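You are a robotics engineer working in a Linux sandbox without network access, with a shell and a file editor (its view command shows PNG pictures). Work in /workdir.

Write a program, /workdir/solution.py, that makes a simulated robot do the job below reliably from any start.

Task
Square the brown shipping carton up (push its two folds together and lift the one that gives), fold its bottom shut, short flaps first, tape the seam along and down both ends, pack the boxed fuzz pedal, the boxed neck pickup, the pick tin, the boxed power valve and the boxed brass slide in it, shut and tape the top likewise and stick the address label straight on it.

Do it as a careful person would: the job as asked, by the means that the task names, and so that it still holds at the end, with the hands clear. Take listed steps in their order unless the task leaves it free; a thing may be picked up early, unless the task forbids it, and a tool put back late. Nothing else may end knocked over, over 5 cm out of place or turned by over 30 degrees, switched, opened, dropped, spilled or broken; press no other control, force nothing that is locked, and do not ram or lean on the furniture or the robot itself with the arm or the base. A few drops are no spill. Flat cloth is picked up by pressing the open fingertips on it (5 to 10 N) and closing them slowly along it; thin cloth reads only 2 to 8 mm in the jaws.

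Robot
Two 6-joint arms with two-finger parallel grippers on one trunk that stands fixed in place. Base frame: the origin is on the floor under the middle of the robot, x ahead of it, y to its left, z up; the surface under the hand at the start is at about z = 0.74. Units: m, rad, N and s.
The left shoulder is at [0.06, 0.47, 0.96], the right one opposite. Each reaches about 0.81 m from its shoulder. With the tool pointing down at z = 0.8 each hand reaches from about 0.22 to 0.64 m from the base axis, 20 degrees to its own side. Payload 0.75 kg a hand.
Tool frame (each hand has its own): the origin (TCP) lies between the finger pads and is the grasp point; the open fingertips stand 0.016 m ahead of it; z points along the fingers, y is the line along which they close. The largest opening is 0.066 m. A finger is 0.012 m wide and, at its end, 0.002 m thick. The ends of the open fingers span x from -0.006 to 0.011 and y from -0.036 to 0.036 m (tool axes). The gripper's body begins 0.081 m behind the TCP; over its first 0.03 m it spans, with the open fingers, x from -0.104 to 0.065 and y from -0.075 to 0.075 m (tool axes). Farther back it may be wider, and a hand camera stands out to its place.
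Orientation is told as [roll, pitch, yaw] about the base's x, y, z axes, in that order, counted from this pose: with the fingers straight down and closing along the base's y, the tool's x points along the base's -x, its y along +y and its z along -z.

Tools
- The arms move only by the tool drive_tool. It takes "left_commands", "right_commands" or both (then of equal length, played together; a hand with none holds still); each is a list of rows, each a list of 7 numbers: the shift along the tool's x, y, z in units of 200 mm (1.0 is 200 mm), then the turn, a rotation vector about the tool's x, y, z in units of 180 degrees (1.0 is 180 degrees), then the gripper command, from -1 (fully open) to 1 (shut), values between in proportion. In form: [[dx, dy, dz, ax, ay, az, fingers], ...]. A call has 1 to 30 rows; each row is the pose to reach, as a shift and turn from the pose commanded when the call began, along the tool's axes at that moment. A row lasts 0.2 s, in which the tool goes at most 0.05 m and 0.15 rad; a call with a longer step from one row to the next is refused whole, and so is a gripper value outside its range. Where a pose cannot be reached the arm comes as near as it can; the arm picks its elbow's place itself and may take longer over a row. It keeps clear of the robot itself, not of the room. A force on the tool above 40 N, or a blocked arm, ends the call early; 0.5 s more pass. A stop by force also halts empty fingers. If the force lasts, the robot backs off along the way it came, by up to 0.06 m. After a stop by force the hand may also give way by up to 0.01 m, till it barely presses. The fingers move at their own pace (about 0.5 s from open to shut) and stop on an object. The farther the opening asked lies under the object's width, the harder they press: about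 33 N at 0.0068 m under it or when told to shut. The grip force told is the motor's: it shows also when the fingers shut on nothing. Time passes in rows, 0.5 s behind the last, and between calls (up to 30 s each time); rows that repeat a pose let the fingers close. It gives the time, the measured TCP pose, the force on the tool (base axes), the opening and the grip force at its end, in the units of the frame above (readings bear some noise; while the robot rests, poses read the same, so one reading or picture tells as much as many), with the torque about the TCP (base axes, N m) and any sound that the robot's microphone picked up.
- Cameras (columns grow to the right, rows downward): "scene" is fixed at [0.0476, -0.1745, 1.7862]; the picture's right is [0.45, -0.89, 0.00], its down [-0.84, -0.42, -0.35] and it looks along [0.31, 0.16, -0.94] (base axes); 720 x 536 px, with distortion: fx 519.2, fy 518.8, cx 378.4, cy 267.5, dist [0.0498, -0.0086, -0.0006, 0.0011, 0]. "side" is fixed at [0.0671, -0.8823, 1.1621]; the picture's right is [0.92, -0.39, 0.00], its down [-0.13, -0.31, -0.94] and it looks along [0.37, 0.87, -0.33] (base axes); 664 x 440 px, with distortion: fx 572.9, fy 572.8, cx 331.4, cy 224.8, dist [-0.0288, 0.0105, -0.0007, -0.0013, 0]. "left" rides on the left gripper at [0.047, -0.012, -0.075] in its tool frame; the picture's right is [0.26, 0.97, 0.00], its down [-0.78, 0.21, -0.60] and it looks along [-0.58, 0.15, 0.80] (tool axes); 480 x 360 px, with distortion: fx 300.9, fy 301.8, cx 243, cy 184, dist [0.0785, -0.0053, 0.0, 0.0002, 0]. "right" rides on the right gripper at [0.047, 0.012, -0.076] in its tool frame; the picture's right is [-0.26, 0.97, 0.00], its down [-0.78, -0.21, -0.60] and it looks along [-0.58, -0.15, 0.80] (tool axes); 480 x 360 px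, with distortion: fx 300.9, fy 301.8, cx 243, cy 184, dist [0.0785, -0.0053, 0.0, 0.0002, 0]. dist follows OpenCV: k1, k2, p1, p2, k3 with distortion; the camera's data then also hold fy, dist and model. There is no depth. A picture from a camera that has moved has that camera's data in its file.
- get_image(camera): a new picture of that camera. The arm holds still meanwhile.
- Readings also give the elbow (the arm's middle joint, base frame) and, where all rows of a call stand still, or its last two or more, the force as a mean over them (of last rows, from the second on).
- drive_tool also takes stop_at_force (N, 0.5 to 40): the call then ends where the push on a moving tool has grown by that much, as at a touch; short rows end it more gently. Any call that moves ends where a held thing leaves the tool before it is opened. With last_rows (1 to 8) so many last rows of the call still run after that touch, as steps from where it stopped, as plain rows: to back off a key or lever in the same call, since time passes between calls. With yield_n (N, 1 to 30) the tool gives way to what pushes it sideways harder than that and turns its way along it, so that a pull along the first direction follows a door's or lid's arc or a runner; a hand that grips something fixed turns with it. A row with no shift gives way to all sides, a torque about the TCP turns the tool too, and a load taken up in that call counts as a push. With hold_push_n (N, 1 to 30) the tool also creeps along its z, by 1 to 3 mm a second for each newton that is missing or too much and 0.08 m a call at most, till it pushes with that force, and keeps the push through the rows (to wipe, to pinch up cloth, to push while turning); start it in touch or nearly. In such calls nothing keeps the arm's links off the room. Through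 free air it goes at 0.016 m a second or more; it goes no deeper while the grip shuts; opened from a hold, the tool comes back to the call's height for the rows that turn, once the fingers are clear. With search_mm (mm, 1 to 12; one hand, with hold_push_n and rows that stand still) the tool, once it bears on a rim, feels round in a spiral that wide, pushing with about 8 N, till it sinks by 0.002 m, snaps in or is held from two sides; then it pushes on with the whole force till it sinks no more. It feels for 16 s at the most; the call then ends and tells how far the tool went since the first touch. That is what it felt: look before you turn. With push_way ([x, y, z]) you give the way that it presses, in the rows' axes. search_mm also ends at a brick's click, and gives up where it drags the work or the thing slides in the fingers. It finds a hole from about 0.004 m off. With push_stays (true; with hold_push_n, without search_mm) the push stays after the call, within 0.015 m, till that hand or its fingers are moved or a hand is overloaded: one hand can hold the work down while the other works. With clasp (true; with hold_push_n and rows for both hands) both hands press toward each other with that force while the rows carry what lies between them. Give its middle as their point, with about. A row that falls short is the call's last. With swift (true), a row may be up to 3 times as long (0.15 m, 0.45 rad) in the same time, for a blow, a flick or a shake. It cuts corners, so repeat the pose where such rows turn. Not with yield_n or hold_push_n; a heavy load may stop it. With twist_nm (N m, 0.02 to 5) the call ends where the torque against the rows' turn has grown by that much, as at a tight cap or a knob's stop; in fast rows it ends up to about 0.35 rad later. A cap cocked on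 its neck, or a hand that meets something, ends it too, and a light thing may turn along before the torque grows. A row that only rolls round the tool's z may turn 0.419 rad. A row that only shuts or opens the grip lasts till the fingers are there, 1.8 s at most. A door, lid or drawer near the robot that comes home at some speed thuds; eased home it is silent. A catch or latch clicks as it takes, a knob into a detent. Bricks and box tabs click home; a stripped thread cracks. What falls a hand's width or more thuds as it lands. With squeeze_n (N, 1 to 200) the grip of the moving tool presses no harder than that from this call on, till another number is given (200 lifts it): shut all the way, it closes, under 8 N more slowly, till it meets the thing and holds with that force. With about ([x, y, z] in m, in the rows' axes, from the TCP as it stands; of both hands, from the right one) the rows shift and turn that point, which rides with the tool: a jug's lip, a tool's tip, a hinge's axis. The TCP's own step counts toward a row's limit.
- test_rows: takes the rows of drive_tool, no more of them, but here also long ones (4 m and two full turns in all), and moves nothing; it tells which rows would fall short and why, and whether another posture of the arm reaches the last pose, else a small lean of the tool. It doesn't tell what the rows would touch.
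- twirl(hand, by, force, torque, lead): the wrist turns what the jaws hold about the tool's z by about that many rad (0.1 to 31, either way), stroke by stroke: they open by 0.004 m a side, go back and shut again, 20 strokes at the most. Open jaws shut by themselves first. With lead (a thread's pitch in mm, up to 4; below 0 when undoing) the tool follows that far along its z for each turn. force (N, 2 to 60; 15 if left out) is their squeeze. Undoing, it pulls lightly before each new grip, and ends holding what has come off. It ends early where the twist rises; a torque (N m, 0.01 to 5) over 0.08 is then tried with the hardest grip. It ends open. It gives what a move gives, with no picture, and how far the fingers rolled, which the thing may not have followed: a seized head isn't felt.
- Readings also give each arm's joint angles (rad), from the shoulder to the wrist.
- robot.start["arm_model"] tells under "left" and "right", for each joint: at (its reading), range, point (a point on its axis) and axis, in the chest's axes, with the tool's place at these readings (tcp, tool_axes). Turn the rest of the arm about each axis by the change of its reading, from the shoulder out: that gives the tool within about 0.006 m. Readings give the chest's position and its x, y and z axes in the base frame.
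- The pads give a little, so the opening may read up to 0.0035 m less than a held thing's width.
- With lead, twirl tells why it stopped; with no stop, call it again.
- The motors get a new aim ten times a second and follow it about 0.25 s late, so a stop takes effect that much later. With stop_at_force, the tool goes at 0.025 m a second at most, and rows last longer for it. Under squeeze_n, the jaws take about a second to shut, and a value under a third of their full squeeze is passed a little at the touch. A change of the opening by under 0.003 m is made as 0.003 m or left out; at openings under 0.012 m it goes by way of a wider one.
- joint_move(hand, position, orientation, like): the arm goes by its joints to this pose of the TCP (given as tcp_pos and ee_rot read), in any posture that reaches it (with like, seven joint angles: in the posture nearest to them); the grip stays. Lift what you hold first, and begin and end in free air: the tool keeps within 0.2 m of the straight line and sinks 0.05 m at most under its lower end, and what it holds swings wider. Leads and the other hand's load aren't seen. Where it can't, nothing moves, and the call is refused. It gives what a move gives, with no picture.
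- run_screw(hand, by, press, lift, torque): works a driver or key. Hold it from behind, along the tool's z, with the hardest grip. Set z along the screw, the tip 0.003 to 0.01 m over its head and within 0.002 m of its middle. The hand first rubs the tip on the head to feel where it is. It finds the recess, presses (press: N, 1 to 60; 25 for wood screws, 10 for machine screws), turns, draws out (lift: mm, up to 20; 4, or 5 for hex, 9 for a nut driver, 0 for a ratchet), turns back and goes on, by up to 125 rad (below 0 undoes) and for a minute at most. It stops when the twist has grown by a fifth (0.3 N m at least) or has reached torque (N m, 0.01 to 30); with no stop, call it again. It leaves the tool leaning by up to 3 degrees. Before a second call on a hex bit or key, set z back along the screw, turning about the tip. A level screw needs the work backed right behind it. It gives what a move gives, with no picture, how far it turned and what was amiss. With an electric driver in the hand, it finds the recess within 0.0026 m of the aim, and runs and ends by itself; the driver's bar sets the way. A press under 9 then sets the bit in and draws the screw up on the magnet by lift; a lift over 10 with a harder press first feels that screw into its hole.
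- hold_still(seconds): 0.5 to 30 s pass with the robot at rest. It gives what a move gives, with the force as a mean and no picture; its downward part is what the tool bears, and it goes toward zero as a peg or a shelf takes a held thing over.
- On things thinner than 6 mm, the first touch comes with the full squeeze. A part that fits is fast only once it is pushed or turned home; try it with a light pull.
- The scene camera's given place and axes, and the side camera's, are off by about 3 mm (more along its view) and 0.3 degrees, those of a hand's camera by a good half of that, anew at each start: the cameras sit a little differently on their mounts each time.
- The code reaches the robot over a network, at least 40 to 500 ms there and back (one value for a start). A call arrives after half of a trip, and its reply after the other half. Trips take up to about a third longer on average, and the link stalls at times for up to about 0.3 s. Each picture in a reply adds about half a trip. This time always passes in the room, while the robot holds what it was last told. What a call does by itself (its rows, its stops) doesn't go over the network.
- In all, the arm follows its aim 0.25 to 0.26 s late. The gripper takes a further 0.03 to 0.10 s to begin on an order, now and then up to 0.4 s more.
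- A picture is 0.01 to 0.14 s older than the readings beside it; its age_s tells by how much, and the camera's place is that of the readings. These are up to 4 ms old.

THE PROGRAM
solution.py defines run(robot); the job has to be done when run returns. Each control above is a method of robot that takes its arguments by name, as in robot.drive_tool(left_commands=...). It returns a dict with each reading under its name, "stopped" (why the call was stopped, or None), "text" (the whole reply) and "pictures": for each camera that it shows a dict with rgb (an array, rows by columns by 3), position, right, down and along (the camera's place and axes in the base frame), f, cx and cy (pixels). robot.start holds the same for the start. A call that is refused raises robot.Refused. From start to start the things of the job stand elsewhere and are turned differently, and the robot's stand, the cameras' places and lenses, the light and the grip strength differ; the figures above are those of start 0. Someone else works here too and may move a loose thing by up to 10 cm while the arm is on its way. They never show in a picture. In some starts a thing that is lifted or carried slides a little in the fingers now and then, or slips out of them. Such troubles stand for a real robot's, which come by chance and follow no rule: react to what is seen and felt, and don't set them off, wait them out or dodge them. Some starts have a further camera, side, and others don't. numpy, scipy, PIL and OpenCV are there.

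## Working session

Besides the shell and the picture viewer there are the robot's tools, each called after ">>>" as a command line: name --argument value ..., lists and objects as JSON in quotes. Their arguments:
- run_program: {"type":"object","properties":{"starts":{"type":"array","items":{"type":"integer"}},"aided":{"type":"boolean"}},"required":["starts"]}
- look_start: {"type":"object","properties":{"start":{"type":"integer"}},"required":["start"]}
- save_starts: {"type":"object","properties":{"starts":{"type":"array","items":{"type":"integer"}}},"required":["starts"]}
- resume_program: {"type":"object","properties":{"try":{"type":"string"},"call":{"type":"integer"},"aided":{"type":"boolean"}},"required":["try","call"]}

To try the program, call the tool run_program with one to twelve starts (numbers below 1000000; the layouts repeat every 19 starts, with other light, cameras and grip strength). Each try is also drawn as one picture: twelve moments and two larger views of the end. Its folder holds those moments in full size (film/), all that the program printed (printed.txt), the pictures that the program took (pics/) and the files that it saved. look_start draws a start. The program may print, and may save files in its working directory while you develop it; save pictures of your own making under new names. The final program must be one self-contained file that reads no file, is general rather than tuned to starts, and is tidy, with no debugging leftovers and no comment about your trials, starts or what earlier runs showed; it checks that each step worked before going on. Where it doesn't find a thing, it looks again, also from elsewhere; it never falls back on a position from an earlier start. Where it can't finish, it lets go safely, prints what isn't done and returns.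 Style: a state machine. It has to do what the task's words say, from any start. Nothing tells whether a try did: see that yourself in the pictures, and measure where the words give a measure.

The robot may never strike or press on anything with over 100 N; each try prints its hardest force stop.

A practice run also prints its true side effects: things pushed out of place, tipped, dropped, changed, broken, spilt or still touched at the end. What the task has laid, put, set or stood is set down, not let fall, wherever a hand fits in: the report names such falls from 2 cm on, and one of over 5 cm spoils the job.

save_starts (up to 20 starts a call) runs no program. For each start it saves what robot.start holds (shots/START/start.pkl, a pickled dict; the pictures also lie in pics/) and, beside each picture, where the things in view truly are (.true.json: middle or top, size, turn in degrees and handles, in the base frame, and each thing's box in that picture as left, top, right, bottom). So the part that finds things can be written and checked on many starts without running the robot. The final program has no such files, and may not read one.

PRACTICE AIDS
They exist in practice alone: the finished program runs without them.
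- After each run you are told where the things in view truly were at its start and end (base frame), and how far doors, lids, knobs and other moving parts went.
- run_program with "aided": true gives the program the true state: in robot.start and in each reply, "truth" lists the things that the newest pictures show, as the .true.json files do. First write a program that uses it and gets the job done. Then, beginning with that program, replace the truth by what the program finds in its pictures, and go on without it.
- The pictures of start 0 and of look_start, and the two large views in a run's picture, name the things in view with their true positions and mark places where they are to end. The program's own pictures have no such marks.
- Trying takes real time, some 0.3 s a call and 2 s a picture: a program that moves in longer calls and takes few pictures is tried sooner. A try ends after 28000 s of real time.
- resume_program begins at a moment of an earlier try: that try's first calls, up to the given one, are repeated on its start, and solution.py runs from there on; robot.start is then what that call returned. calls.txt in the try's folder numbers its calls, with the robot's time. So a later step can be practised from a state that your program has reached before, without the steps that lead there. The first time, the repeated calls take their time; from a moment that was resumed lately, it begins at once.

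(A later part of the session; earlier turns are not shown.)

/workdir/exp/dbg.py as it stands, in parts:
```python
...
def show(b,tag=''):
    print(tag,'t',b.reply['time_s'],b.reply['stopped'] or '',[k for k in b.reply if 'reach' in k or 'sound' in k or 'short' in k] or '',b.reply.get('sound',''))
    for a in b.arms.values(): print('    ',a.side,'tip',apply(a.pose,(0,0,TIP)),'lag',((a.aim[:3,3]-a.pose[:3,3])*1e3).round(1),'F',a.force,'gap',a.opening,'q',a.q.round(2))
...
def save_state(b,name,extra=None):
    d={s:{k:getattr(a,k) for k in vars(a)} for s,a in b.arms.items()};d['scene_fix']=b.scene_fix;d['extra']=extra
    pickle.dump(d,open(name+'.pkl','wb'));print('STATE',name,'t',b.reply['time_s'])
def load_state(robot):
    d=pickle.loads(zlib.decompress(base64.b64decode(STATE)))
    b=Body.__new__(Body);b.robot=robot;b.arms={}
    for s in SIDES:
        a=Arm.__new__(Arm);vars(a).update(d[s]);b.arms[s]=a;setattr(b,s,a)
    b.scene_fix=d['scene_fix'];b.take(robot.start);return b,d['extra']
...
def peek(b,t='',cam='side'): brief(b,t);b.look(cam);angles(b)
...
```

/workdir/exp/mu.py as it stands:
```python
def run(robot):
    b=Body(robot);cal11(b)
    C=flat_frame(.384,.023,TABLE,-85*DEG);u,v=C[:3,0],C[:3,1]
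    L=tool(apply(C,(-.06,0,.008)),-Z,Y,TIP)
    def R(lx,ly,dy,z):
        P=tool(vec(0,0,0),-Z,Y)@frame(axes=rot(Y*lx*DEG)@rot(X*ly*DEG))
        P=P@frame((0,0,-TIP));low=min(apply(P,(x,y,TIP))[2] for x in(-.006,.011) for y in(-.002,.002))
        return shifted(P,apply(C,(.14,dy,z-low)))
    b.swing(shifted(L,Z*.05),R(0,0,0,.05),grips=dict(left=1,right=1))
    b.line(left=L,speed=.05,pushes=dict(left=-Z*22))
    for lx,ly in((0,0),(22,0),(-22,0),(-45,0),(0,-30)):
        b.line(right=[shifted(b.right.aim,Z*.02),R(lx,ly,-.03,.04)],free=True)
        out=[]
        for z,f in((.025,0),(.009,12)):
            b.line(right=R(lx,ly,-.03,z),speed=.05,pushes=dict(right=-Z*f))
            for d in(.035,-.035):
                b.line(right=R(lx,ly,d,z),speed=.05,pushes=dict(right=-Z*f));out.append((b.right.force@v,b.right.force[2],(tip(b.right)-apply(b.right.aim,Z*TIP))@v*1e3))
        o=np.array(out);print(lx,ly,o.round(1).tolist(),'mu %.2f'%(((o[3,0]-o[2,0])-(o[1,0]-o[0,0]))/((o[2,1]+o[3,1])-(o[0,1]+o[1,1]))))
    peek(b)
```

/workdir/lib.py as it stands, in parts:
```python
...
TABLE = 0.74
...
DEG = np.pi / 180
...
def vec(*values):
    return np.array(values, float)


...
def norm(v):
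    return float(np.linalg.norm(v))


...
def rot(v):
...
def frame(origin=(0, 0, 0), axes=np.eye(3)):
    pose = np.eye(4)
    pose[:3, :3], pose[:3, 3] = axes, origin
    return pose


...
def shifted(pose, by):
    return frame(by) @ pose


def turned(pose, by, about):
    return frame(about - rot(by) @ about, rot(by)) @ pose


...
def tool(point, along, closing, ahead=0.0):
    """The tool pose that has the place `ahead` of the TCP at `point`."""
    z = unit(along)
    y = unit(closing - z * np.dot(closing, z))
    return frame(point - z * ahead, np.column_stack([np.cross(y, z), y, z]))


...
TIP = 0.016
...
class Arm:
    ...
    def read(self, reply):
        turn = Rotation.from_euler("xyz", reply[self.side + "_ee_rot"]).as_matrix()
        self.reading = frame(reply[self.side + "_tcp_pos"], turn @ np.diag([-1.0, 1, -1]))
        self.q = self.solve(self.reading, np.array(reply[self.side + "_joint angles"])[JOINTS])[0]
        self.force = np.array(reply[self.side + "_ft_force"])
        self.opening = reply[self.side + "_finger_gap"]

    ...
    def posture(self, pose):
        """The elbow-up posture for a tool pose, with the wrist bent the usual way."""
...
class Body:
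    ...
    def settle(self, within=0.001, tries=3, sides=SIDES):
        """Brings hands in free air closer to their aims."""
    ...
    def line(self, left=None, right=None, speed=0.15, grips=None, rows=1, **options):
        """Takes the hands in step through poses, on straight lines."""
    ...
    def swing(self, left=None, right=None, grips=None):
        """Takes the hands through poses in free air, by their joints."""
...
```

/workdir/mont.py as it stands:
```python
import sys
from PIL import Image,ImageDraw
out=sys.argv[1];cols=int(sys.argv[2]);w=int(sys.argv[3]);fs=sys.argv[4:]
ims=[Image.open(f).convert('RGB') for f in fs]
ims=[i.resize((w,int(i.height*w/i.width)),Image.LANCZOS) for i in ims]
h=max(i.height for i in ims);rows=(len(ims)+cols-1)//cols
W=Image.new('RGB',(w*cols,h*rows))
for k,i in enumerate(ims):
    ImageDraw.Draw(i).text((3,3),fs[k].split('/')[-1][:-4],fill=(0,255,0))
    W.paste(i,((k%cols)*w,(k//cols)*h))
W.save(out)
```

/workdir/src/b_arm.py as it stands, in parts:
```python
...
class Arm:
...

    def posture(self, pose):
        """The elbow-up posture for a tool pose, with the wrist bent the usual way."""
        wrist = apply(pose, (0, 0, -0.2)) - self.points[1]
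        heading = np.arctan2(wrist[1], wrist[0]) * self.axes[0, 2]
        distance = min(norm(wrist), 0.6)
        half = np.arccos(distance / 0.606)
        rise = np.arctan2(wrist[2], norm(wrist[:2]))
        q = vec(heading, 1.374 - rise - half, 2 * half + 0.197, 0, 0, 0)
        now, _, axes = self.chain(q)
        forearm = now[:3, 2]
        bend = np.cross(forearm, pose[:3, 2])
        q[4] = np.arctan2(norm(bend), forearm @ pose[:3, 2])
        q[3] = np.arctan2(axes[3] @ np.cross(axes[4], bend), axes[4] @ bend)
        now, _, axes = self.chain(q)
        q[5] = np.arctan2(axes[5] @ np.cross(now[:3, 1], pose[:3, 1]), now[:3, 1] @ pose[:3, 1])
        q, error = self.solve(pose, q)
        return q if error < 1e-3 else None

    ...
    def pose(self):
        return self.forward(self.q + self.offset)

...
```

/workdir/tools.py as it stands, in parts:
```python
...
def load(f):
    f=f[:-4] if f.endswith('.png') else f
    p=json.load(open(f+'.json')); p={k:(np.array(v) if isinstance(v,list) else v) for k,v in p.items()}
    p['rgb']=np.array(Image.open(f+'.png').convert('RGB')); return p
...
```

```bash
cd /workdir && cat exp/dbg.py exp/s3.py exp/f2.py; cat build.py dry.py off.py
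```

```text
import pickle,base64,zlib
STATE=None
np.set_printoptions(precision=3,suppress=True,linewidth=200)
def truth(r):
    t=r.get('truth',[]); t=t['things'] if isinstance(t,dict) else t
    return {o['name'].replace('brown shipping carton','c'):o for o in t}
def show(b,tag=''):
    print(tag,'t',b.reply['time_s'],b.reply['stopped'] or '',[k for k in b.reply if 'reach' in k or 'sound' in k or 'short' in k] or '',b.reply.get('sound',''))
    for a in b.arms.values(): print('    ',a.side,'tip',apply(a.pose,(0,0,TIP)),'lag',((a.aim[:3,3]-a.pose[:3,3])*1e3).round(1),'F',a.force,'gap',a.opening,'q',a.q.round(2))
def angles(b,tag=''):
    T=truth(b.reply);T.update(truth(getattr(b,"seen",{})))
    print('   ',tag,' '.join('%s=%.0f'%(k[2:].replace(' flap','').replace(' bottom','B').replace(' top','T').replace(' wall','W'),o['now']) for k,o in sorted(T.items()) if 'now' in o and abs(o['now'])>.6), '|',*[(T[k].get('centre'),T[k].get('yaw'),T[k].get('tilt')) for k in('c',) if k in T])
def save_state(b,name,extra=None):
    d={s:{k:getattr(a,k) for k in vars(a)} for s,a in b.arms.items()};d['scene_fix']=b.scene_fix;d['extra']=extra
    pickle.dump(d,open(name+'.pkl','wb'));print('STATE',name,'t',b.reply['time_s'])
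def load_state(robot):
    d=pickle.loads(zlib.decompress(base64.b64decode(STATE)))
    b=Body.__new__(Body);b.robot=robot;b.arms={}
    for s in SIDES:
        a=Arm.__new__(Arm);vars(a).update(d[s]);b.arms[s]=a;setattr(b,s,a)
    b.scene_fix=d['scene_fix'];b.take(robot.start);return b,d['extra']
_look=Body.look
def _l(self,camera):
    r=self.robot.get_image(camera=camera); self.seen=r
    return View(r['pictures'][camera],camera,self)
Body.look=_l

def cal11(b):
    for a,o in zip(b.arms.values(),([-0.01683, 0.00358, -0.00159, 0.05259, -0.00779, 0.0649],[-0.00156, 0.00447, -0.00142, -0.00363, 0.00589, -0.00877])):
        a.offset=np.array(o);a.resync()
def wrows(a,shifts,g=1):
    R=a.pose[:3,:3]
    return [[*map(float,R.T@np.array(s,float)/.2),0,0,0,g] for s in shifts]
def brief(b,tag=''):
    print(tag,'t',b.reply['time_s'],(b.reply['stopped'] or '')[:70],b.reply.get('sound',''),*['| %s tip %s F %s'%(a.side[0],apply(a.pose,(0,0,TIP)),a.force) for a in b.arms.values()])

def settle(b,n=3,tol=.0008,axes=(1,1,1),**goals):
    for k in range(n):
        errs={s:(g[:3,3]-b.arms[s].pose[:3,3])*axes for s,g in goals.items()}
        if max(norm(e) for e in errs.values())<tol: break
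        b.line(**{s:shifted(b.arms[s].aim,e*(norm(e)>=tol)) for s,e in errs.items()})
def tip(a): return apply(a.pose,Z*TIP)
def peek(b,t='',cam='side'): brief(b,t);b.look(cam);angles(b)
_take=Body.take
def _t(self,reply):
    _take(self,reply)
    for k,v in reply.items():
        if not k.startswith(('left_','right_','chest','time_s','text','truth','pictures','stops so far','arm_model','left joints','right joints')) and k!='stopped' and v: print('  !',reply.get('time_s'),k,':',str(v)[:260])
    return reply
Body.take=_t
def probe(b,side,pose,via=()):
    a=b.arms[side];rows=[]
    for P in (*via,pose):
        q=a.posture(P)
        if q is None: return 'no ik'
        s=inv(a.command)@a.forward(q-a.offset);rows.append([*map(float,s[:3,3]/.2),*map(float,rotvec(s[:3,:3])/np.pi),a.grip])
    return b.robot.test_rows(**{side+'_commands':rows})['text']
def clasp_pose(s,alpha=42*DEG,g=0):
    P=tool(vec(0,0,0),vec(0,-s*np.cos(alpha),-np.sin(alpha)),s*X)
    return P@frame((.006,0,-TIP))
def run(robot):
    b=Body(robot);cal11(b)
    C=flat_frame(.384,.023,TABLE,-85*DEG);u,v=C[:3,0],C[:3,1]
    def H(uu,zz,lean,g=0):
        P=tool(apply(C,(uu,0,zz)),-Z*np.cos(lean*DEG)+u*np.sin(lean*DEG),-u,TIP)
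        return shifted(P,P[:3,1]*g/2)
    b.swing(H(-.112,.12,25),H(.25,.12,-15),grips=dict(left=1,right=1))
    b.line(H(-.112,.06,25),H(.25,.06,-15),speed=.1,free=True)
    b.line(H(-.112,.01,25),H(.25,.01,-15),speed=.1,free=True)
    b.line(H(-.112,-.003,25),H(.25,-.003,-15),speed=.03)
    zl,zr=(tip(a)[2]-TABLE for a in b.arms.values())
    zl+=.0012;zr+=.0078;g=.026
    b.line(H(-.112,zl+.004,25),H(.25,zr+.012,-15),speed=.05,free=True)
    b.line(H(-.108,zl+.003,25),H(.247,zr+.008,-15,g),speed=.05,free=True,grips=dict(right=grip_for(g)))
    b.line(H(-.107,zl,25),H(.246,zr,-15,g),speed=.02,free=True)
    b.settle(.0007);g=b.right.opening
    b.line(H(-.100,zl,25),H(.236,zr,-15,g),speed=.02)
    ul=apply(inv(C),tip(b.left))[0];ur=apply(inv(C),apply(b.right.pose,(0,-g/2,TIP)))[0]
    def at(th,sh=None):
        t=th*DEG;lean=np.interp(th,(55,88),(25,42)) if sh is None else 42
        sh=.11*(1-np.cos(t)) if sh is None else sh
        return H(ul+sh,zl+np.interp(th,(16,45),(0,.004)),lean),H(ur+sh-.14*(1-np.cos(t)),zr+.14*np.sin(t)-.005,-15,g)
    for th,F in((2,8),(4,15),(7,17),(11,17),(16,14),(23,11),(32,8),(45,6),(60,4),(75,3),(88,3)):
        d=unit(vec(.2+.14*np.cos(th*DEG),.14*np.sin(th*DEG)))*F
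        if b.line(*at(th),speed=.08,rows=3,pushes=dict(left=u*d[0],right=-u*d[0]-Z*d[1])): return peek(b,'stop')
    peek(b,'90');sh=.11*(1-np.cos(88*DEG))
    A=C@frame((apply(inv(C),tip(b.left))[0]+.003,0,.002),rot(Z*np.pi/2))   # origin at the bottom left corner, x ahead, y left
    y=A[:3,1]
    def CL(s,th,out=0,up=0):
        t=th*DEG;r=np.interp(th,(60,100),(.0135,.021)) if s>0 else .112
        p=vec(-.01,-.204*(s<0)-r*np.cos(t),r*np.sin(t))+s*.002*vec(0,np.sin(t),np.cos(t))
        return A@frame(p+(0,s*out,up))@clasp_pose(s,g=.054)
    top=H(ur+sh-.14+.003,zr+.139,4,g);press=dict(right=-Z*7)
    b.line(right=top,rows=5,pushes=press)
    b.line(left=[shifted(b.left.aim,y*.03+Z*.04),CL(1,90,.05,.04)],grips=dict(left=grip_for(.054)),free=True);peek(b,'left off')
    b.line(right=shifted(top,y*.03-Z*.002),speed=.05,pushes=dict(right=-Z*7+y*2));peek(b,'over')
    b.line(right=top,speed=.05,pushes=press);peek(b,'back')
    b.line(left=[CL(1,90,.02,-.002),CL(1,90,.001,-.004)],speed=.06,free=True);peek(b,'left in')
    b.line(right=[shifted(at(t,sh)[1],Z*z) for t,z in((75,.005),(60,.008),(50,.03))],speed=.08);peek(b,'let go')
    save_state(b,'s3a')
    b.line(right=[shifted(b.right.aim,u*.03+Z*.01),CL(-1,48,.025,.04)],grips=dict(right=grip_for(.054)),free=True)
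    b.line(right=CL(-1,48,.02),speed=.08,free=True);peek(b,'pre')
    d=unit(CL(-1,100)[:3,3]-CL(1,100)[:3,3])
    for ts in((48,60),(70,80),(90,)):
        if b.line([CL(1,max(t,80),0,-.003) for t in ts],[CL(-1,t) for t in ts],speed=.06,pushes=dict(left=d*2,right=-d*2)): return
        peek(b,ts)
    if b.line(CL(1,100),CL(-1,100),speed=.04,rows=4,pushes=dict(left=d*6,right=-d*6)): return
    peek(b,'100')
    c0=apply(A,(0,-.09,.07));c1=vec(.38,-.03,0)
    def T(gam,up=.015):
        gam*=DEG;p=c0+(c1-c0)*gam/(90*DEG);p[2]=TABLE+.121*np.sin(gam)+.072*np.cos(gam)+up
        return [shifted(turned(CL(s,100),y*gam,c0),p-c0) for s in(1,-1)],dict(left=rot(y*gam)@d*6,right=rot(y*gam)@d*-6)
    for gam in(0,30,60,90):
        P,f=T(gam);b.line(*P,speed=.12,pushes=f);peek(b,gam)
    P,f=T(90,-.002);b.line(*P,speed=.04,pushes=f);peek(b,'down')
    b.line(shifted(P[0],y*.045),shifted(P[1],-y*.045),speed=.05,free=True);peek(b,'released');save_state(b,'s3');peek(b,'','scene')
def run(robot):
    b,e=load_state(robot)
    W=flat_frame(.397,-.088,TABLE,1*DEG);x,y=W[:3,0],W[:3,1]
    b.line(left=[shifted(b.left.aim,y*.08+Z*.1),tool(vec(.36,.25,.98),-Z,Y)],free=True)
    P0=b.right.aim
    def at(th): return shifted(P0,y*.14*(np.cos(88*DEG)-np.cos(th*DEG))+Z*.14*(np.sin(th*DEG)-1))
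    def lean(P,a): return turned(P,x*a*DEG,apply(P,Z*TIP))
    for th in(100,112,124,136):
        if b.line(right=[lean(at(th-6),(th-94)*.5),lean(at(th),(th-88)*.5)],speed=.06,pushes=dict(right=-Z*3+y*2)): break
        peek(b,th)
    b.line(right=[shifted(b.right.pose,Z*.03-y*.02),shifted(b.right.pose,Z*.09-y*.1)],speed=.05);peek(b,'off')
    robot.hold_still(seconds=15);peek(b,'later')
    save_state(b,'f2')
import sys,glob,base64,zlib
# usage: build.py [exp.py [state.pkl]]
s=''.join(open(f).read() for f in sorted(glob.glob('src/*.py')))
open('lib.py','w').write(s)
if len(sys.argv)>1:
    s+='\n'+open('exp/dbg.py').read()
    if len(sys.argv)>2: s+='\nSTATE=%r\n'%base64.b64encode(zlib.compress(open(sys.argv[2],'rb').read()))
    s+='\n'+open(sys.argv[1]).read()
open('solution.py','w').write(s)
# dry.py [start] : run solution.py against an ideal kinematic robot (no contacts)
import pickle,sys,io,contextlib,traceback,os
import numpy as np
from scipy.spatial.transform import Rotation
ns={};exec(compile(open('solution.py').read(),'solution.py','exec'),ns)
st=pickle.load(open('shots/%s/start.pkl'%(sys.argv[1] if len(sys.argv)>1 else 11),'rb'))
class Fake:
    Refused=Exception
    def __init__(s):
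        s.arms={k:ns['Arm'](st,k) for k in ns['SIDES']};s.t=0;s.g={k:.066 for k in s.arms};s.minq4=9;s.calls=0
        if ns.get('STATE'):
            import zlib,base64;d=pickle.loads(zlib.decompress(base64.b64decode(ns['STATE'])))
            for k,a in s.arms.items(): a.q=d[k]['q'];s.g[k]=d[k]['opening']
        s.start={**st,**s.reply()}
    def reply(s):
        r={'stopped':None,'time_s':round(s.t,1),'text':''}
        for k,a in s.arms.items():
            P=a.forward(a.q);r[k+'_tcp_pos']=P[:3,3];r[k+'_ee_rot']=Rotation.from_matrix(P[:3,:3]@np.diag([-1.,1,-1])).as_euler('xyz')
            r[k+'_joint angles']=np.insert(a.q,2,0);r[k+'_ft_force']=np.zeros(3);r[k+'_finger_gap']=s.g[k];r[k+'_grasp_force']=0
        return r
    def drive_tool(s,left_commands=None,right_commands=None,**o):
        s.calls+=1
        for k,rows in(('left',left_commands),('right',right_commands)):
            if not rows: continue
            a=s.arms[k];P=a.forward(a.q);m=9;j=0
            for r in rows:
                q,e=a.solve(P@ns['frame'](np.array(r[:3])*.2,ns['rot'](np.array(r[3:6])*np.pi)),a.q);j=max(j,abs(q-a.q).max());a.q=q;s.g[k]=(1-r[6])*.033;m=min(m,abs(q[4]))
            if m<.25 or j>.5: print('call',s.calls,k,'near singular: q4 %.0f jump %.0f'%(m*57.3,j*57.3),(a.q*57.3).round(),file=sys.stderr)
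            n=len(rows)
        s.t+=n*.2+.7;return s.reply()
    def get_image(s,camera): return {'pictures':{camera:st['pictures'].get(camera,st['pictures']['scene'])}}
    def test_rows(s,**k): return {'text':''}
    def hold_still(s,seconds): return s.reply()
f=Fake();os.chdir('v')
try:
    with contextlib.redirect_stdout(io.StringIO()): ns['run'](f)
    print('dry ok: %.0f s, %d calls'%(f.t,f.calls))
except Exception:
    print(''.join(traceback.format_exc().splitlines(True)[-9:]));print({k:(a.q*57.3).round() for k,a in f.arms.items()})
# offline kinematics helpers
import pickle
from lib import *
np.set_printoptions(precision=2,suppress=True,linewidth=200)
st=pickle.load(open('shots/11/start.pkl','rb'))
class R: start=st
b=Body(R)
def walk(side,poses,q=None,n=12,verbose=True):
    a=b.arms[side]; q=a.posture(poses[0]) if q is None else q; worst=9;out=[]
    for A,B in zip(poses,poses[1:]):
        jump=0;mq4=9
        for t in np.linspace(0,1,n+1)[1:]:
            q2,e=a.solve(blend(A,B,t),q);jump=max(jump,np.abs(q2-q).max());q=q2;worst=min(worst,a.slack(q) if e<1e-3 else -9);mq4=min(mq4,abs(q[4]))
        if verbose: print('  ',side,(q/DEG).round(0),'slack %.2f jump %.0f minq4 %.0f'%(a.slack(q),jump/DEG,mq4/DEG),'wrist',a.chain(q)[1][4].round(3))
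    return q,worst
```

```bash
cd /workdir; ls shots/11/pics runs | tail -50 | tr '\n' ' '; python3 - <<'E'
import json
d=json.load(open('/workdir/shots/11/pics/000_scene.true.json'))
t=d['things'] if isinstance(d,dict) else d
for o in t: print({k:v for k,v in o.items() if k!='box'})
E
```

```text
runs: 002_start0 003_start1 003_start8 004_start11 005_start11 006_start11 007_start11 008_start11 009_start11 010_start11 011_start11 011_start4 012_start11 013_start11 014_start11 015_start11 016_start11 017_start11 018_start11 019_start11 020_start11 021_start11 022_start11 023_start11 024_start11 025_start11 026_start11 027_start11 028_start11 029_start11 030_start11 031_start11 032_start11 033_start11 034_start11  shots/11/pics: 000_left.json 000_left.png 000_left.true.json 000_right.json 000_right.png 000_right.true.json 000_scene.json 000_scene.png 000_scene.true.json 000_side.json 000_side.png 000_side.true.json {'name': 'brown shipping carton', 'centre': [0.384, 0.023, 0.742], 'size': [0.2, 0.101, 0.004], 'yaw': -85.0, 'tilt': 0, 'foot_top_z': [0.74, 0.743]}
{'name': 'boxed fuzz pedal', 'centre': [0.515, 0.307, 0.768], 'size': [0.105, 0.054, 0.048], 'yaw': -88.0, 'tilt': 0, 'foot_top_z': [0.744, 0.792]}
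{'name': 'brown shipping carton inside', 'top': [0.339, 0.019, 0.813], 'size': [0.188, 0.128], 'yaw': -85.0}
{'name': 'boxed neck pickup', 'centre': [0.432, 0.312, 0.759], 'size': [0.092, 0.044, 0.03], 'yaw': -93.0, 'tilt': 0, 'foot_top_z': [0.744, 0.774]}
{'name': 'pick tin', 'centre': [0.35, 0.322, 0.754], 'size': [0.062, 0.046, 0.02], 'yaw': -85.0, 'tilt': 0, 'foot_top_z': [0.744, 0.764]}
{'name': 'boxed power valve', 'centre': [0.495, 0.209, 0.762], 'size': [0.088, 0.036, 0.036], 'yaw': 1.0, 'tilt': 0, 'foot_top_z': [0.744, 0.78]}
{'name': 'boxed brass slide', 'centre': [0.365, 0.22, 0.759], 'size': [0.07, 0.03, 0.03], 'yaw': -4.0, 'tilt': 0, 'foot_top_z': [0.744, 0.774]}
{'name': 'address label', 'centre': [0.362, -0.45, 0.815], 'size': [0.06, 0.09, 0.0], 'yaw': -90.0, 'tilt': 0, 'foot_top_z': [0.814, 0.816]}
{'name': 'brown shipping carton back bottom flap', 'centre': [0.309, -0.124, 0.751], 'handles': [[0.285, -0.158, 0.751]], 'moves': 'turns', 'axis': [0.08, -1.0, 0.0], 'pivot': [0.345, -0.121, 0.751], 'now': 0.0, 'shut_open': [90.0, 0.0]}
{'name': 'order tray', 'centre': [0.43, 0.272, 0.746], 'size': [0.22, 0.27, 0.012], 'yaw': -90.0, 'tilt': 0, 'foot_top_z': [0.74, 0.752]}
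{'name': 'brown shipping carton right bottom flap', 'centre': [0.316, -0.153, 0.744], 'handles': [[0.287, -0.134, 0.743]], 'moves': 'turns', 'axis': [-0.08, 1.0, -0.03], 'pivot': [0.351, -0.15, 0.744], 'now': -0.0, 'shut_open': [90.0, 0.0]}
{'name': 'brown shipping carton front bottom flap', 'centre': [0.298, 0.016, 0.742], 'handles': [[0.268, 0.046, 0.742]], 'moves': 'turns', 'axis': [-0.08, 1.0, 0.0], 'pivot': [0.333, 0.019, 0.742], 'now': 0.0, 'shut_open': [90.0, 0.0]}
{'name': 'brown shipping carton back wall', 'centre': [0.395, -0.117, 0.751], 'moves': 'turns', 'axis': [-1.0, -0.08, 0.0], 'pivot': [0.404, -0.216, 0.749], 'now': 178.0, 'shut_open': [90.0, 0.0]}
{'name': 'brown shipping carton left bottom flap', 'centre': [0.299, 0.046, 0.748], 'handles': [[0.274, 0.021, 0.749]], 'moves': 'turns', 'axis': [0.08, -1.0, 0.03], 'pivot': [0.334, 0.049, 0.748], 'now': 0.0, 'shut_open': [90.0, 0.0]}
{'name': 'brown shipping carton left wall', 'centre': [0.381, 0.053, 0.748], 'moves': 'turns', 'axis': [-1.0, -0.08, 0.0], 'pivot': [0.387, -0.017, 0.749], 'now': 2.0, 'shut_open': [90.0, 0.0]}
{'name': 'brown shipping carton left top flap', 'centre': [0.463, 0.06, 0.748], 'handles': [[0.49, 0.062, 0.748]], 'moves': 'turns', 'axis': [-0.08, 1.0, -0.03], 'pivot': [0.428, 0.057, 0.748], 'now': 0.0, 'shut_open': [90.0, 0.0]}
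```

View /workdir/shots/11/pics/000_scene.png

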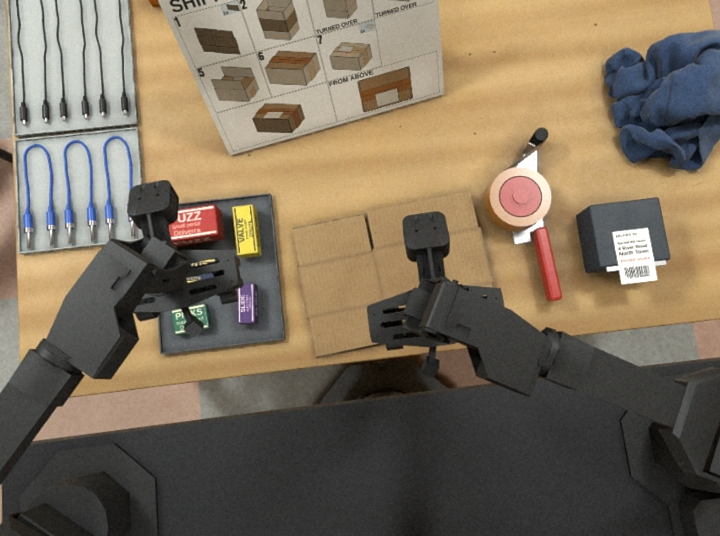

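View /workdir/shots/11/pics/000_right.png

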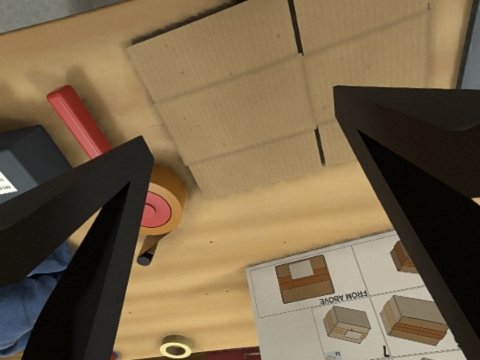

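```bash
cd /workdir && ls -t v | head -60 | tr '\n' ' '; for r in runs/00[1-4]*; do echo $r; ls $r/pics | grep png | tr '\n' ' '; echo; done; ls exp
```

```text
m.png c13.png c12.png c11.png s4.pkl c10.png c0.png s5.pkl f2.pkl c9.png c7.png c6.png c5.png c3.png s3.pkl s3a.pkl c4.png c2.png c1.png f1.pkl card.png a.png b.png m18.png m12.png m6.png m0.png c.png runs/002_start0
000_left.png 000_right.png 000_scene.png 000_side.png 002_right.png 004_right.png 006_right.png 009_right.png 012_right.png 013_side.png 014_scene.png 016_right.png 017_side.png 021_right.png 023_right.png 024_side.png 027_left.png 028_side.png 
runs/003_start1
000_left.png 000_right.png 000_scene.png 000_side.png 002_scene.png 004_left.png 005_right.png 006_scene.png 008_left.png 009_right.png 011_left.png 013_right.png 015_left.png 016_right.png 019_left.png 020_right.png 021_scene.png 023_left.png 024_right.png 026_left.png 027_right.png 030_left.png 031_right.png 033_left.png 034_right.png 035_scene.png 037_left.png 038_right.png 040_left.png 041_right.png 044_left.png 045_right.png 047_left.png 048_right.png 049_scene.png 051_left.png 052_right.png 
runs/003_start8
000_left.png 000_right.png 000_scene.png 000_side.png 002_scene.png 004_left.png 005_right.png 006_scene.png 008_left.png 009_right.png 011_left.png 012_right.png 015_left.png 016_right.png 018_left.png 019_right.png 020_scene.png 022_left.png 023_right.png 025_left.png 026_right.png 029_left.png 030_right.png 032_left.png 033_right.png 034_scene.png 036_left.png 037_right.png 039_left.png 040_right.png 043_left.png 044_right.png 046_left.png 047_right.png 048_scene.png 050_left.png 051_right.png 
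runs/004_start11
000_left.png 000_right.png 000_scene.png 000_side.png 002_right.png 005_right.png 008_right.png 011_right.png 012_side.png 
cal.py
dbg.py
f1.py
f2.py
fric.py
kp.py
mu.py
p.py
s1.py
s2.py
s3.py
s4.py
s4b.py
sq.py
sq2.py
```

```bash
cd /workdir && python3 mont.py v/m.png 2 640 runs/004_start11/pics/002_right.png runs/004_start11/pics/005_right.png runs/004_start11/pics/008_right.png runs/004_start11/pics/011_right.png; python3 -c "
from PIL import Image
print(Image.open('v/m.png').size, Image.open('v/card.png').size)"
```

```text
(1280, 960) (960, 880)
```

View /workdir/v/m.png

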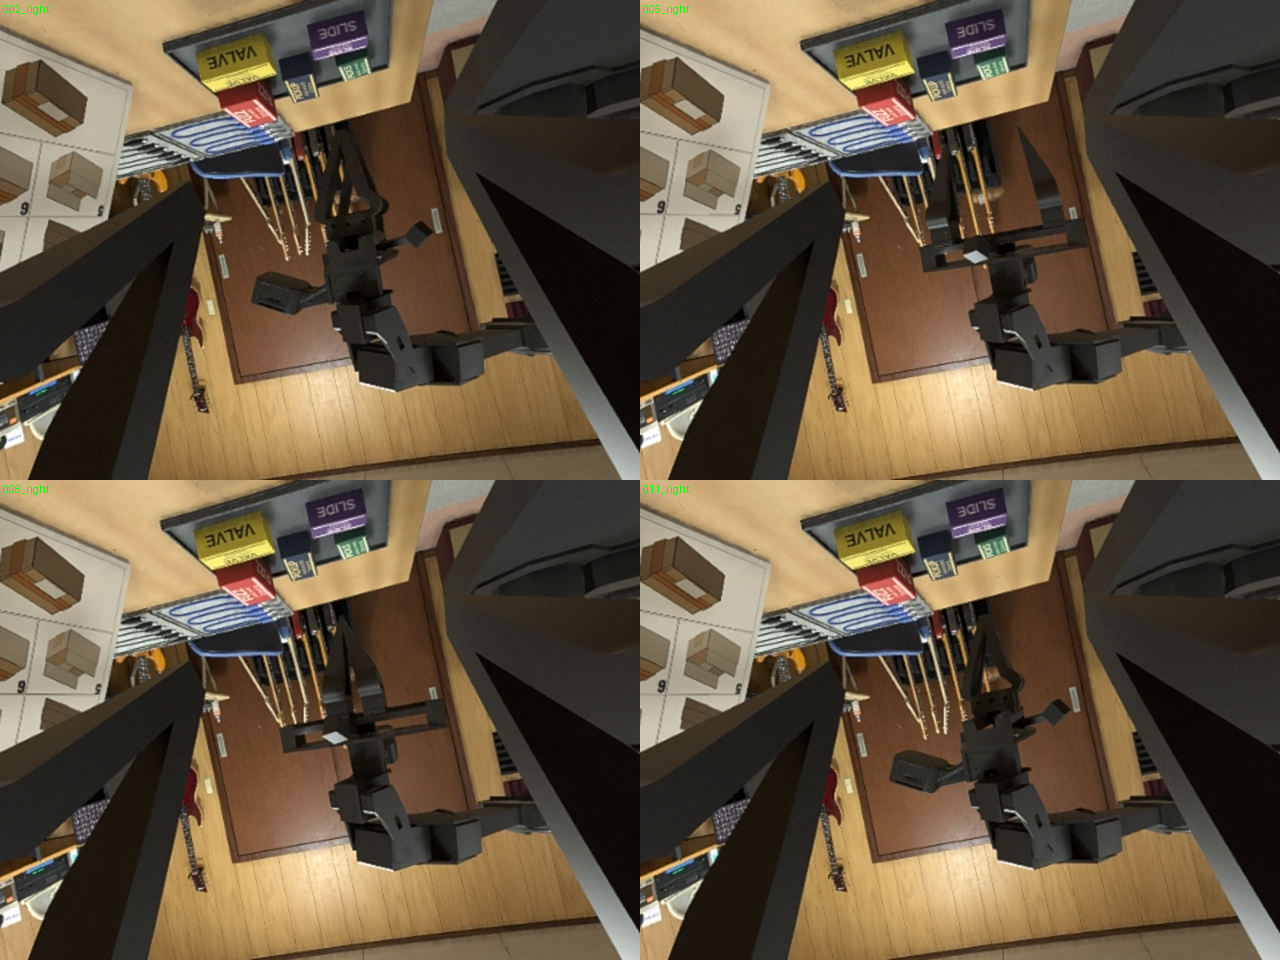

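View /workdir/v/card.png

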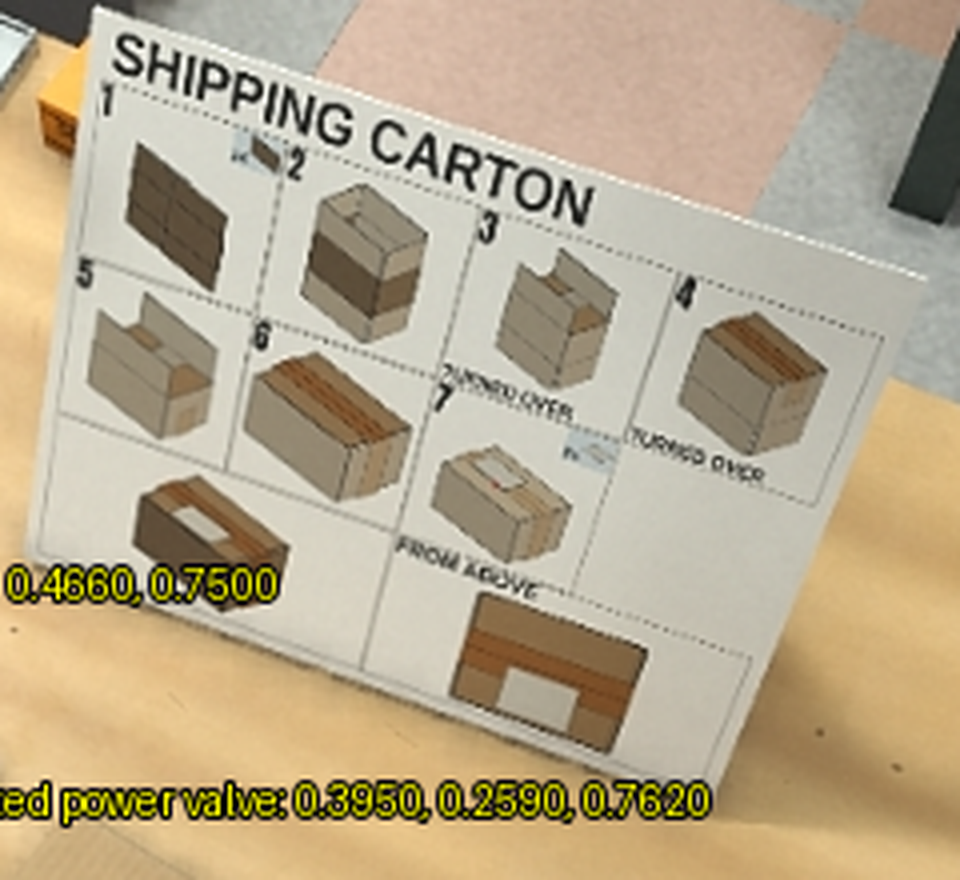

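```bash
cd /workdir && python3 mont.py v/m.png 3 440 runs/002_start0/pics/{002,004,006,009,012,016}_right.png
```

```text
(no output)
```

View /workdir/v/m.png

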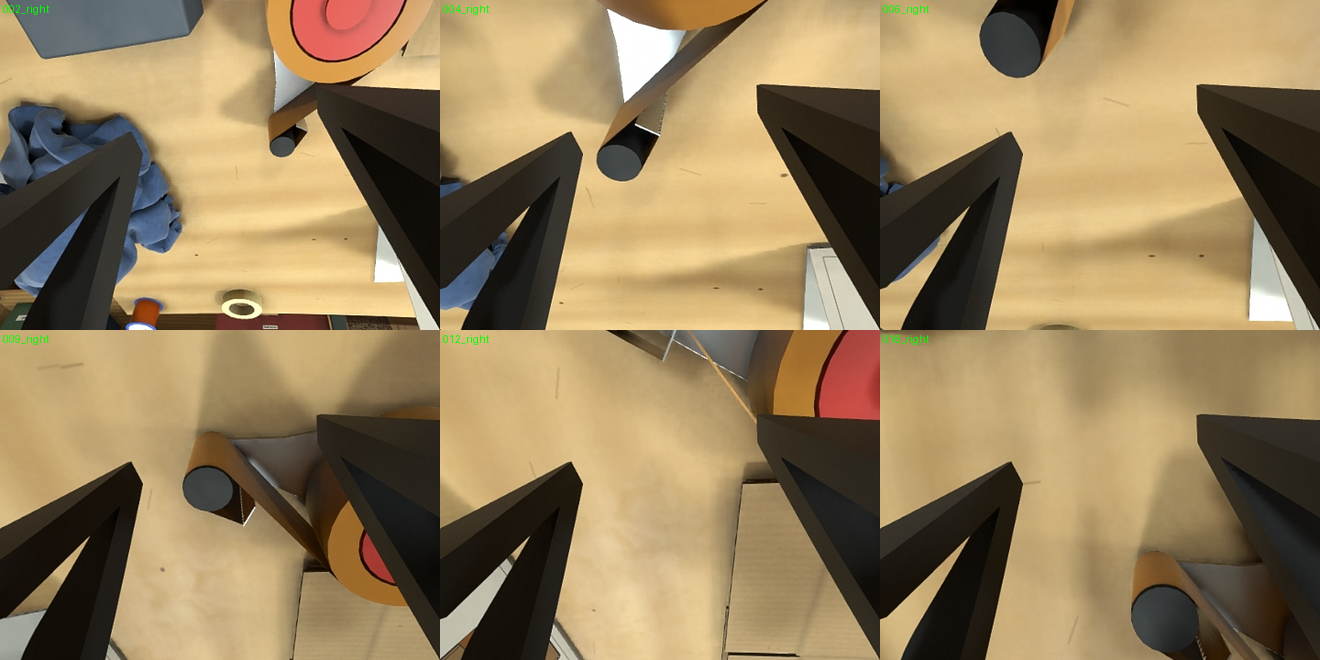

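```bash
cd /workdir
cat > exp/t1.py <<'E'
def prongs(c,a,w,beta,tilt=15*DEG):
    out=[]
    for s in(1,-1):
        P=tool(c+s*(w+.006*np.sin(tilt))*a,-s*a*np.cos(tilt)-Z*np.sin(tilt),np.cross(a,Z)*s,TIP)
        if P[2,0]>0: P=P@frame(axes=rot(Z*np.pi))
        out.append(turned(P,a*beta,c))
    return out
def run(robot):
    b,e=load_state(robot)
    a=rot(Z*2*DEG)@Y;f=np.cross(a,Z)
    c=vec(.399,-.051,.742+.1)-a*.019
    hi=prongs(c+Z*.1,a,.15,-45*DEG)
    b.swing(*hi,grips=dict(left=-1,right=-1))
    b.line(*prongs(c,a,.125,-45*DEG),free=True);b.settle();peek(b,'pre')
    b.line(*prongs(c,a,.104,-45*DEG),speed=.03,pushes=dict(left=-a*2,right=a*2));peek(b,'touch')
    F=dict(left=-a*6,right=a*6)
    b.line(*prongs(c,a,.104,-45*DEG),rows=3,pushes=F);peek(b,'clasp')
    def T(g,up=.015):
        g*=DEG;m=vec(.39,c[1],TABLE+.121*np.sin(g)+.074*np.cos(g)+up)
        return prongs(m+rot(a*g)@Z*.028,a,.104,g-45*DEG)
    for gs in((0,),(15,30,45),(60,75,90)):
        P=[T(g) for g in gs];b.line([p[0] for p in P],[p[1] for p in P],speed=.15,pushes=F);peek(b,gs)
    P=T(90,-.002);b.line(*P,speed=.04,pushes=F);peek(b,'down')
    b.line(shifted(P[0],a*.03),shifted(P[1],-a*.03),speed=.05,free=True);peek(b,'released');save_state(b,'t1');peek(b,'','scene')
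E
python3 build.py exp/t1.py f2.pkl && python3 dry.py
```

```text
  File "/workdir/dry.py", line 36, in <module>
    with contextlib.redirect_stdout(io.StringIO()): ns['run'](f)
                                                    ~~~~~~~~~^^^
  File "solution.py", line 585, in run
    P=[T(g) for g in gs];b.line([p[0] for p in P],[p[1] for p in P],speed=.15,pushes=F);peek(b,gs)
                         ~~~~~~^^^^^^^^^^^^^^^^^^^^^^^^^^^^^^^^^^^^^^^^^^^^^^^^^^^^^^^^
  File "solution.py", line 305, in line
    raise Trouble(f"the {side} hand cannot reach along its way")
Trouble: the left hand cannot reach along its way

{'left': array([ 42.,  36., 117., 132.,  60., 149.]), 'right': array([ 18.,  32., 128., 110.,  71., 153.])}
```

```bash
cd /workdir && cat > /tmp/a.py <<'E'
import sys;sys.path.insert(0,'/workdir')
from off import *
exec(open('exp/t1.py').read().split('def run')[0])
print(b.left.limits/DEG, b.right.limits/DEG,b.left.axes,b.right.axes,sep='\n')
for cx,cy,w in((.39,-.07,.104),(.36,-.09,.104),(.44,.11,.104),(.42,0,.074)):
  print(cx,cy,w)
  for beta in(-135,-90,-45,0,45,90,135):
    print(beta,[None if (q:=a.posture(P)) is None else (q/DEG).round().astype(int).tolist() for a,P in zip((b.left,b.right),prongs(vec(cx,cy,.86),Y,w,beta*DEG))])
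E
python3 /tmp/a.py
```

```text
[[-175.  175.]
 [-104.   70.]
 [   2.  178.]
 [-175.  175.]
 [-105.  126.]
 [-175.  175.]]
[[-175.  175.]
 [-104.   70.]
 [   2.  178.]
 [-175.  175.]
 [-105.  126.]
 [-175.  175.]]
[[ 0.    0.   -1.  ]
 [ 0.65  0.76  0.  ]
 [ 0.65  0.76  0.  ]
 [-0.76  0.64  0.03]
 [ 0.65  0.76 -0.  ]
 [ 0.02 -0.01  1.  ]]
[[ 0.    0.    1.  ]
 [-0.88  0.48  0.  ]
 [-0.88  0.48  0.  ]
 [ 0.48  0.87  0.14]
 [-0.88  0.48  0.  ]
 [-0.01 -0.02 -1.  ]]
0.39 -0.07 0.104
-135 [[38, 51, 110, 139, 86, 58], [16, 48, 124, 118, 97, 53]]
-90 [[40, 43, 116, 143, 73, 103], [17, 39, 131, 122, 85, 98]]
-45 [[38, 37, 115, 131, 59, 155], [16, 32, 130, 113, 72, 151]]
0 [[34, 37, 108, 111, 58, -147], [15, 32, 122, 96, 70, -153]]
45 [[31, 43, 99, 100, 69, -96], [13, 38, 112, 87, 80, -104]]
90 [[30, 51, 93, 102, 81, -55], [13, 46, 107, 88, 91, -63]]
135 [[31, 56, 94, 113, 89, -18], [13, 51, 107, 96, 99, -25]]
0.36 -0.09 0.104
-135 [[43, 50, 112, 145, 86, 56], [14, 47, 131, 115, 100, 47]]
-90 [[45, 42, 118, 149, 73, 100], [15, 38, 138, 120, 88, 93]]
-45 [[43, 36, 118, 138, 59, 152], [14, 30, 137, 112, 74, 147]]
0 [[39, 36, 111, 116, 57, -150], [12, 29, 130, 96, 71, -158]]
45 [[36, 42, 102, 105, 67, -99], [11, 35, 120, 86, 80, -109]]
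90 [[35, 49, 97, 107, 79, -58], [11, 43, 115, 86, 92, -68]]
135 [[36, 55, 98, 117, 88, -21], [11, 49, 115, 93, 100, -30]]
0.44 0.11 0.104
-135 [[8, 49, 116, 110, 96, 60], [38, 56, 94, 138, 78, 66]]
-90 [[8, 41, 122, 112, 84, 105], [39, 48, 101, 140, 65, 110]]
-45 [[8, 35, 121, 103, 73, 158], [38, 43, 99, 126, 53, 164]]
0 [[7, 35, 112, 88, 74, -146], [35, 45, 91, 105, 55, -136]]
45 [[6, 42, 102, 80, 84, -98], [32, 52, 80, 96, 67, -85]]
90 [[6, 50, 95, 83, 95, -56], [31, 59, 73, 101, 78, -43]]
135 [[6, 55, 97, 91, 101, -17], [32, 63, 74, 113, 84, -7]]
0.42 0 0.074
-135 [[30, 51, 110, 132, 88, 61], [30, 51, 110, 132, 88, 61]]
-90 [[31, 43, 116, 134, 75, 105], [31, 43, 116, 134, 75, 105]]
-45 [[30, 37, 115, 123, 62, 158], [30, 37, 115, 123, 62, 158]]
0 [[27, 38, 107, 104, 62, -144], [27, 38, 107, 104, 62, -144]]
45 [[25, 44, 97, 94, 73, -94], [25, 44, 97, 94, 73, -94]]
90 [[24, 52, 90, 97, 84, -53], [24, 52, 90, 97, 85, -53]]
135 [[25, 57, 92, 108, 92, -15], [25, 57, 92, 108, 92, -15]]
```

```bash
cd /workdir && python3 - <<'E'
s=open('src/b_arm.py').read()
s=s.replace('''    def posture(self, pose):
        """The elbow-up posture for a tool pose, with the wrist bent the usual way."""''','''    def posture(self, pose, wrist_bend=1):
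        """The elbow-up posture for a tool pose, with the wrist bent down (1) or up (-1)."""''')
s=s.replace('''        bend = np.cross(forearm, pose[:3, 2])
        q[4] = np.arctan2(norm(bend), forearm @ pose[:3, 2])''','''        bend = wrist_bend * np.cross(forearm, pose[:3, 2])
        q[4] = wrist_bend * np.arctan2(norm(bend), forearm @ pose[:3, 2])''')
open('src/b_arm.py','w').write(s)
s=open('exp/t1.py').read()
s=s.replace("b.swing(*hi,grips=dict(left=-1,right=-1))","""up=prongs(c+Z*.2,a,.2,-45*DEG)
    b.line(right=tool(vec(.36,-.3,1.02),-Z,Y),left=tool(vec(.33,.25,1.02),-Z,Y),free=True)
    b.swing(*[arm.posture(p,-1) for arm,p in zip(b.arms.values(),up)],grips=dict(left=-1,right=-1));show(b,'flipped')
    b.line(*hi,free=True)""")
open('exp/t1.py','w').write(s)
E
python3 build.py exp/t1.py f2.pkl && python3 dry.py
```

```text
dry ok: 23 s, 14 callscall 2 left near singular: q4 3 jump 8 [ 25.   3. 124. -79. -53.   3.]
call 2 right near singular: q4 2 jump 9 [ -2.   3. 124. -95. -79.   9.]
```

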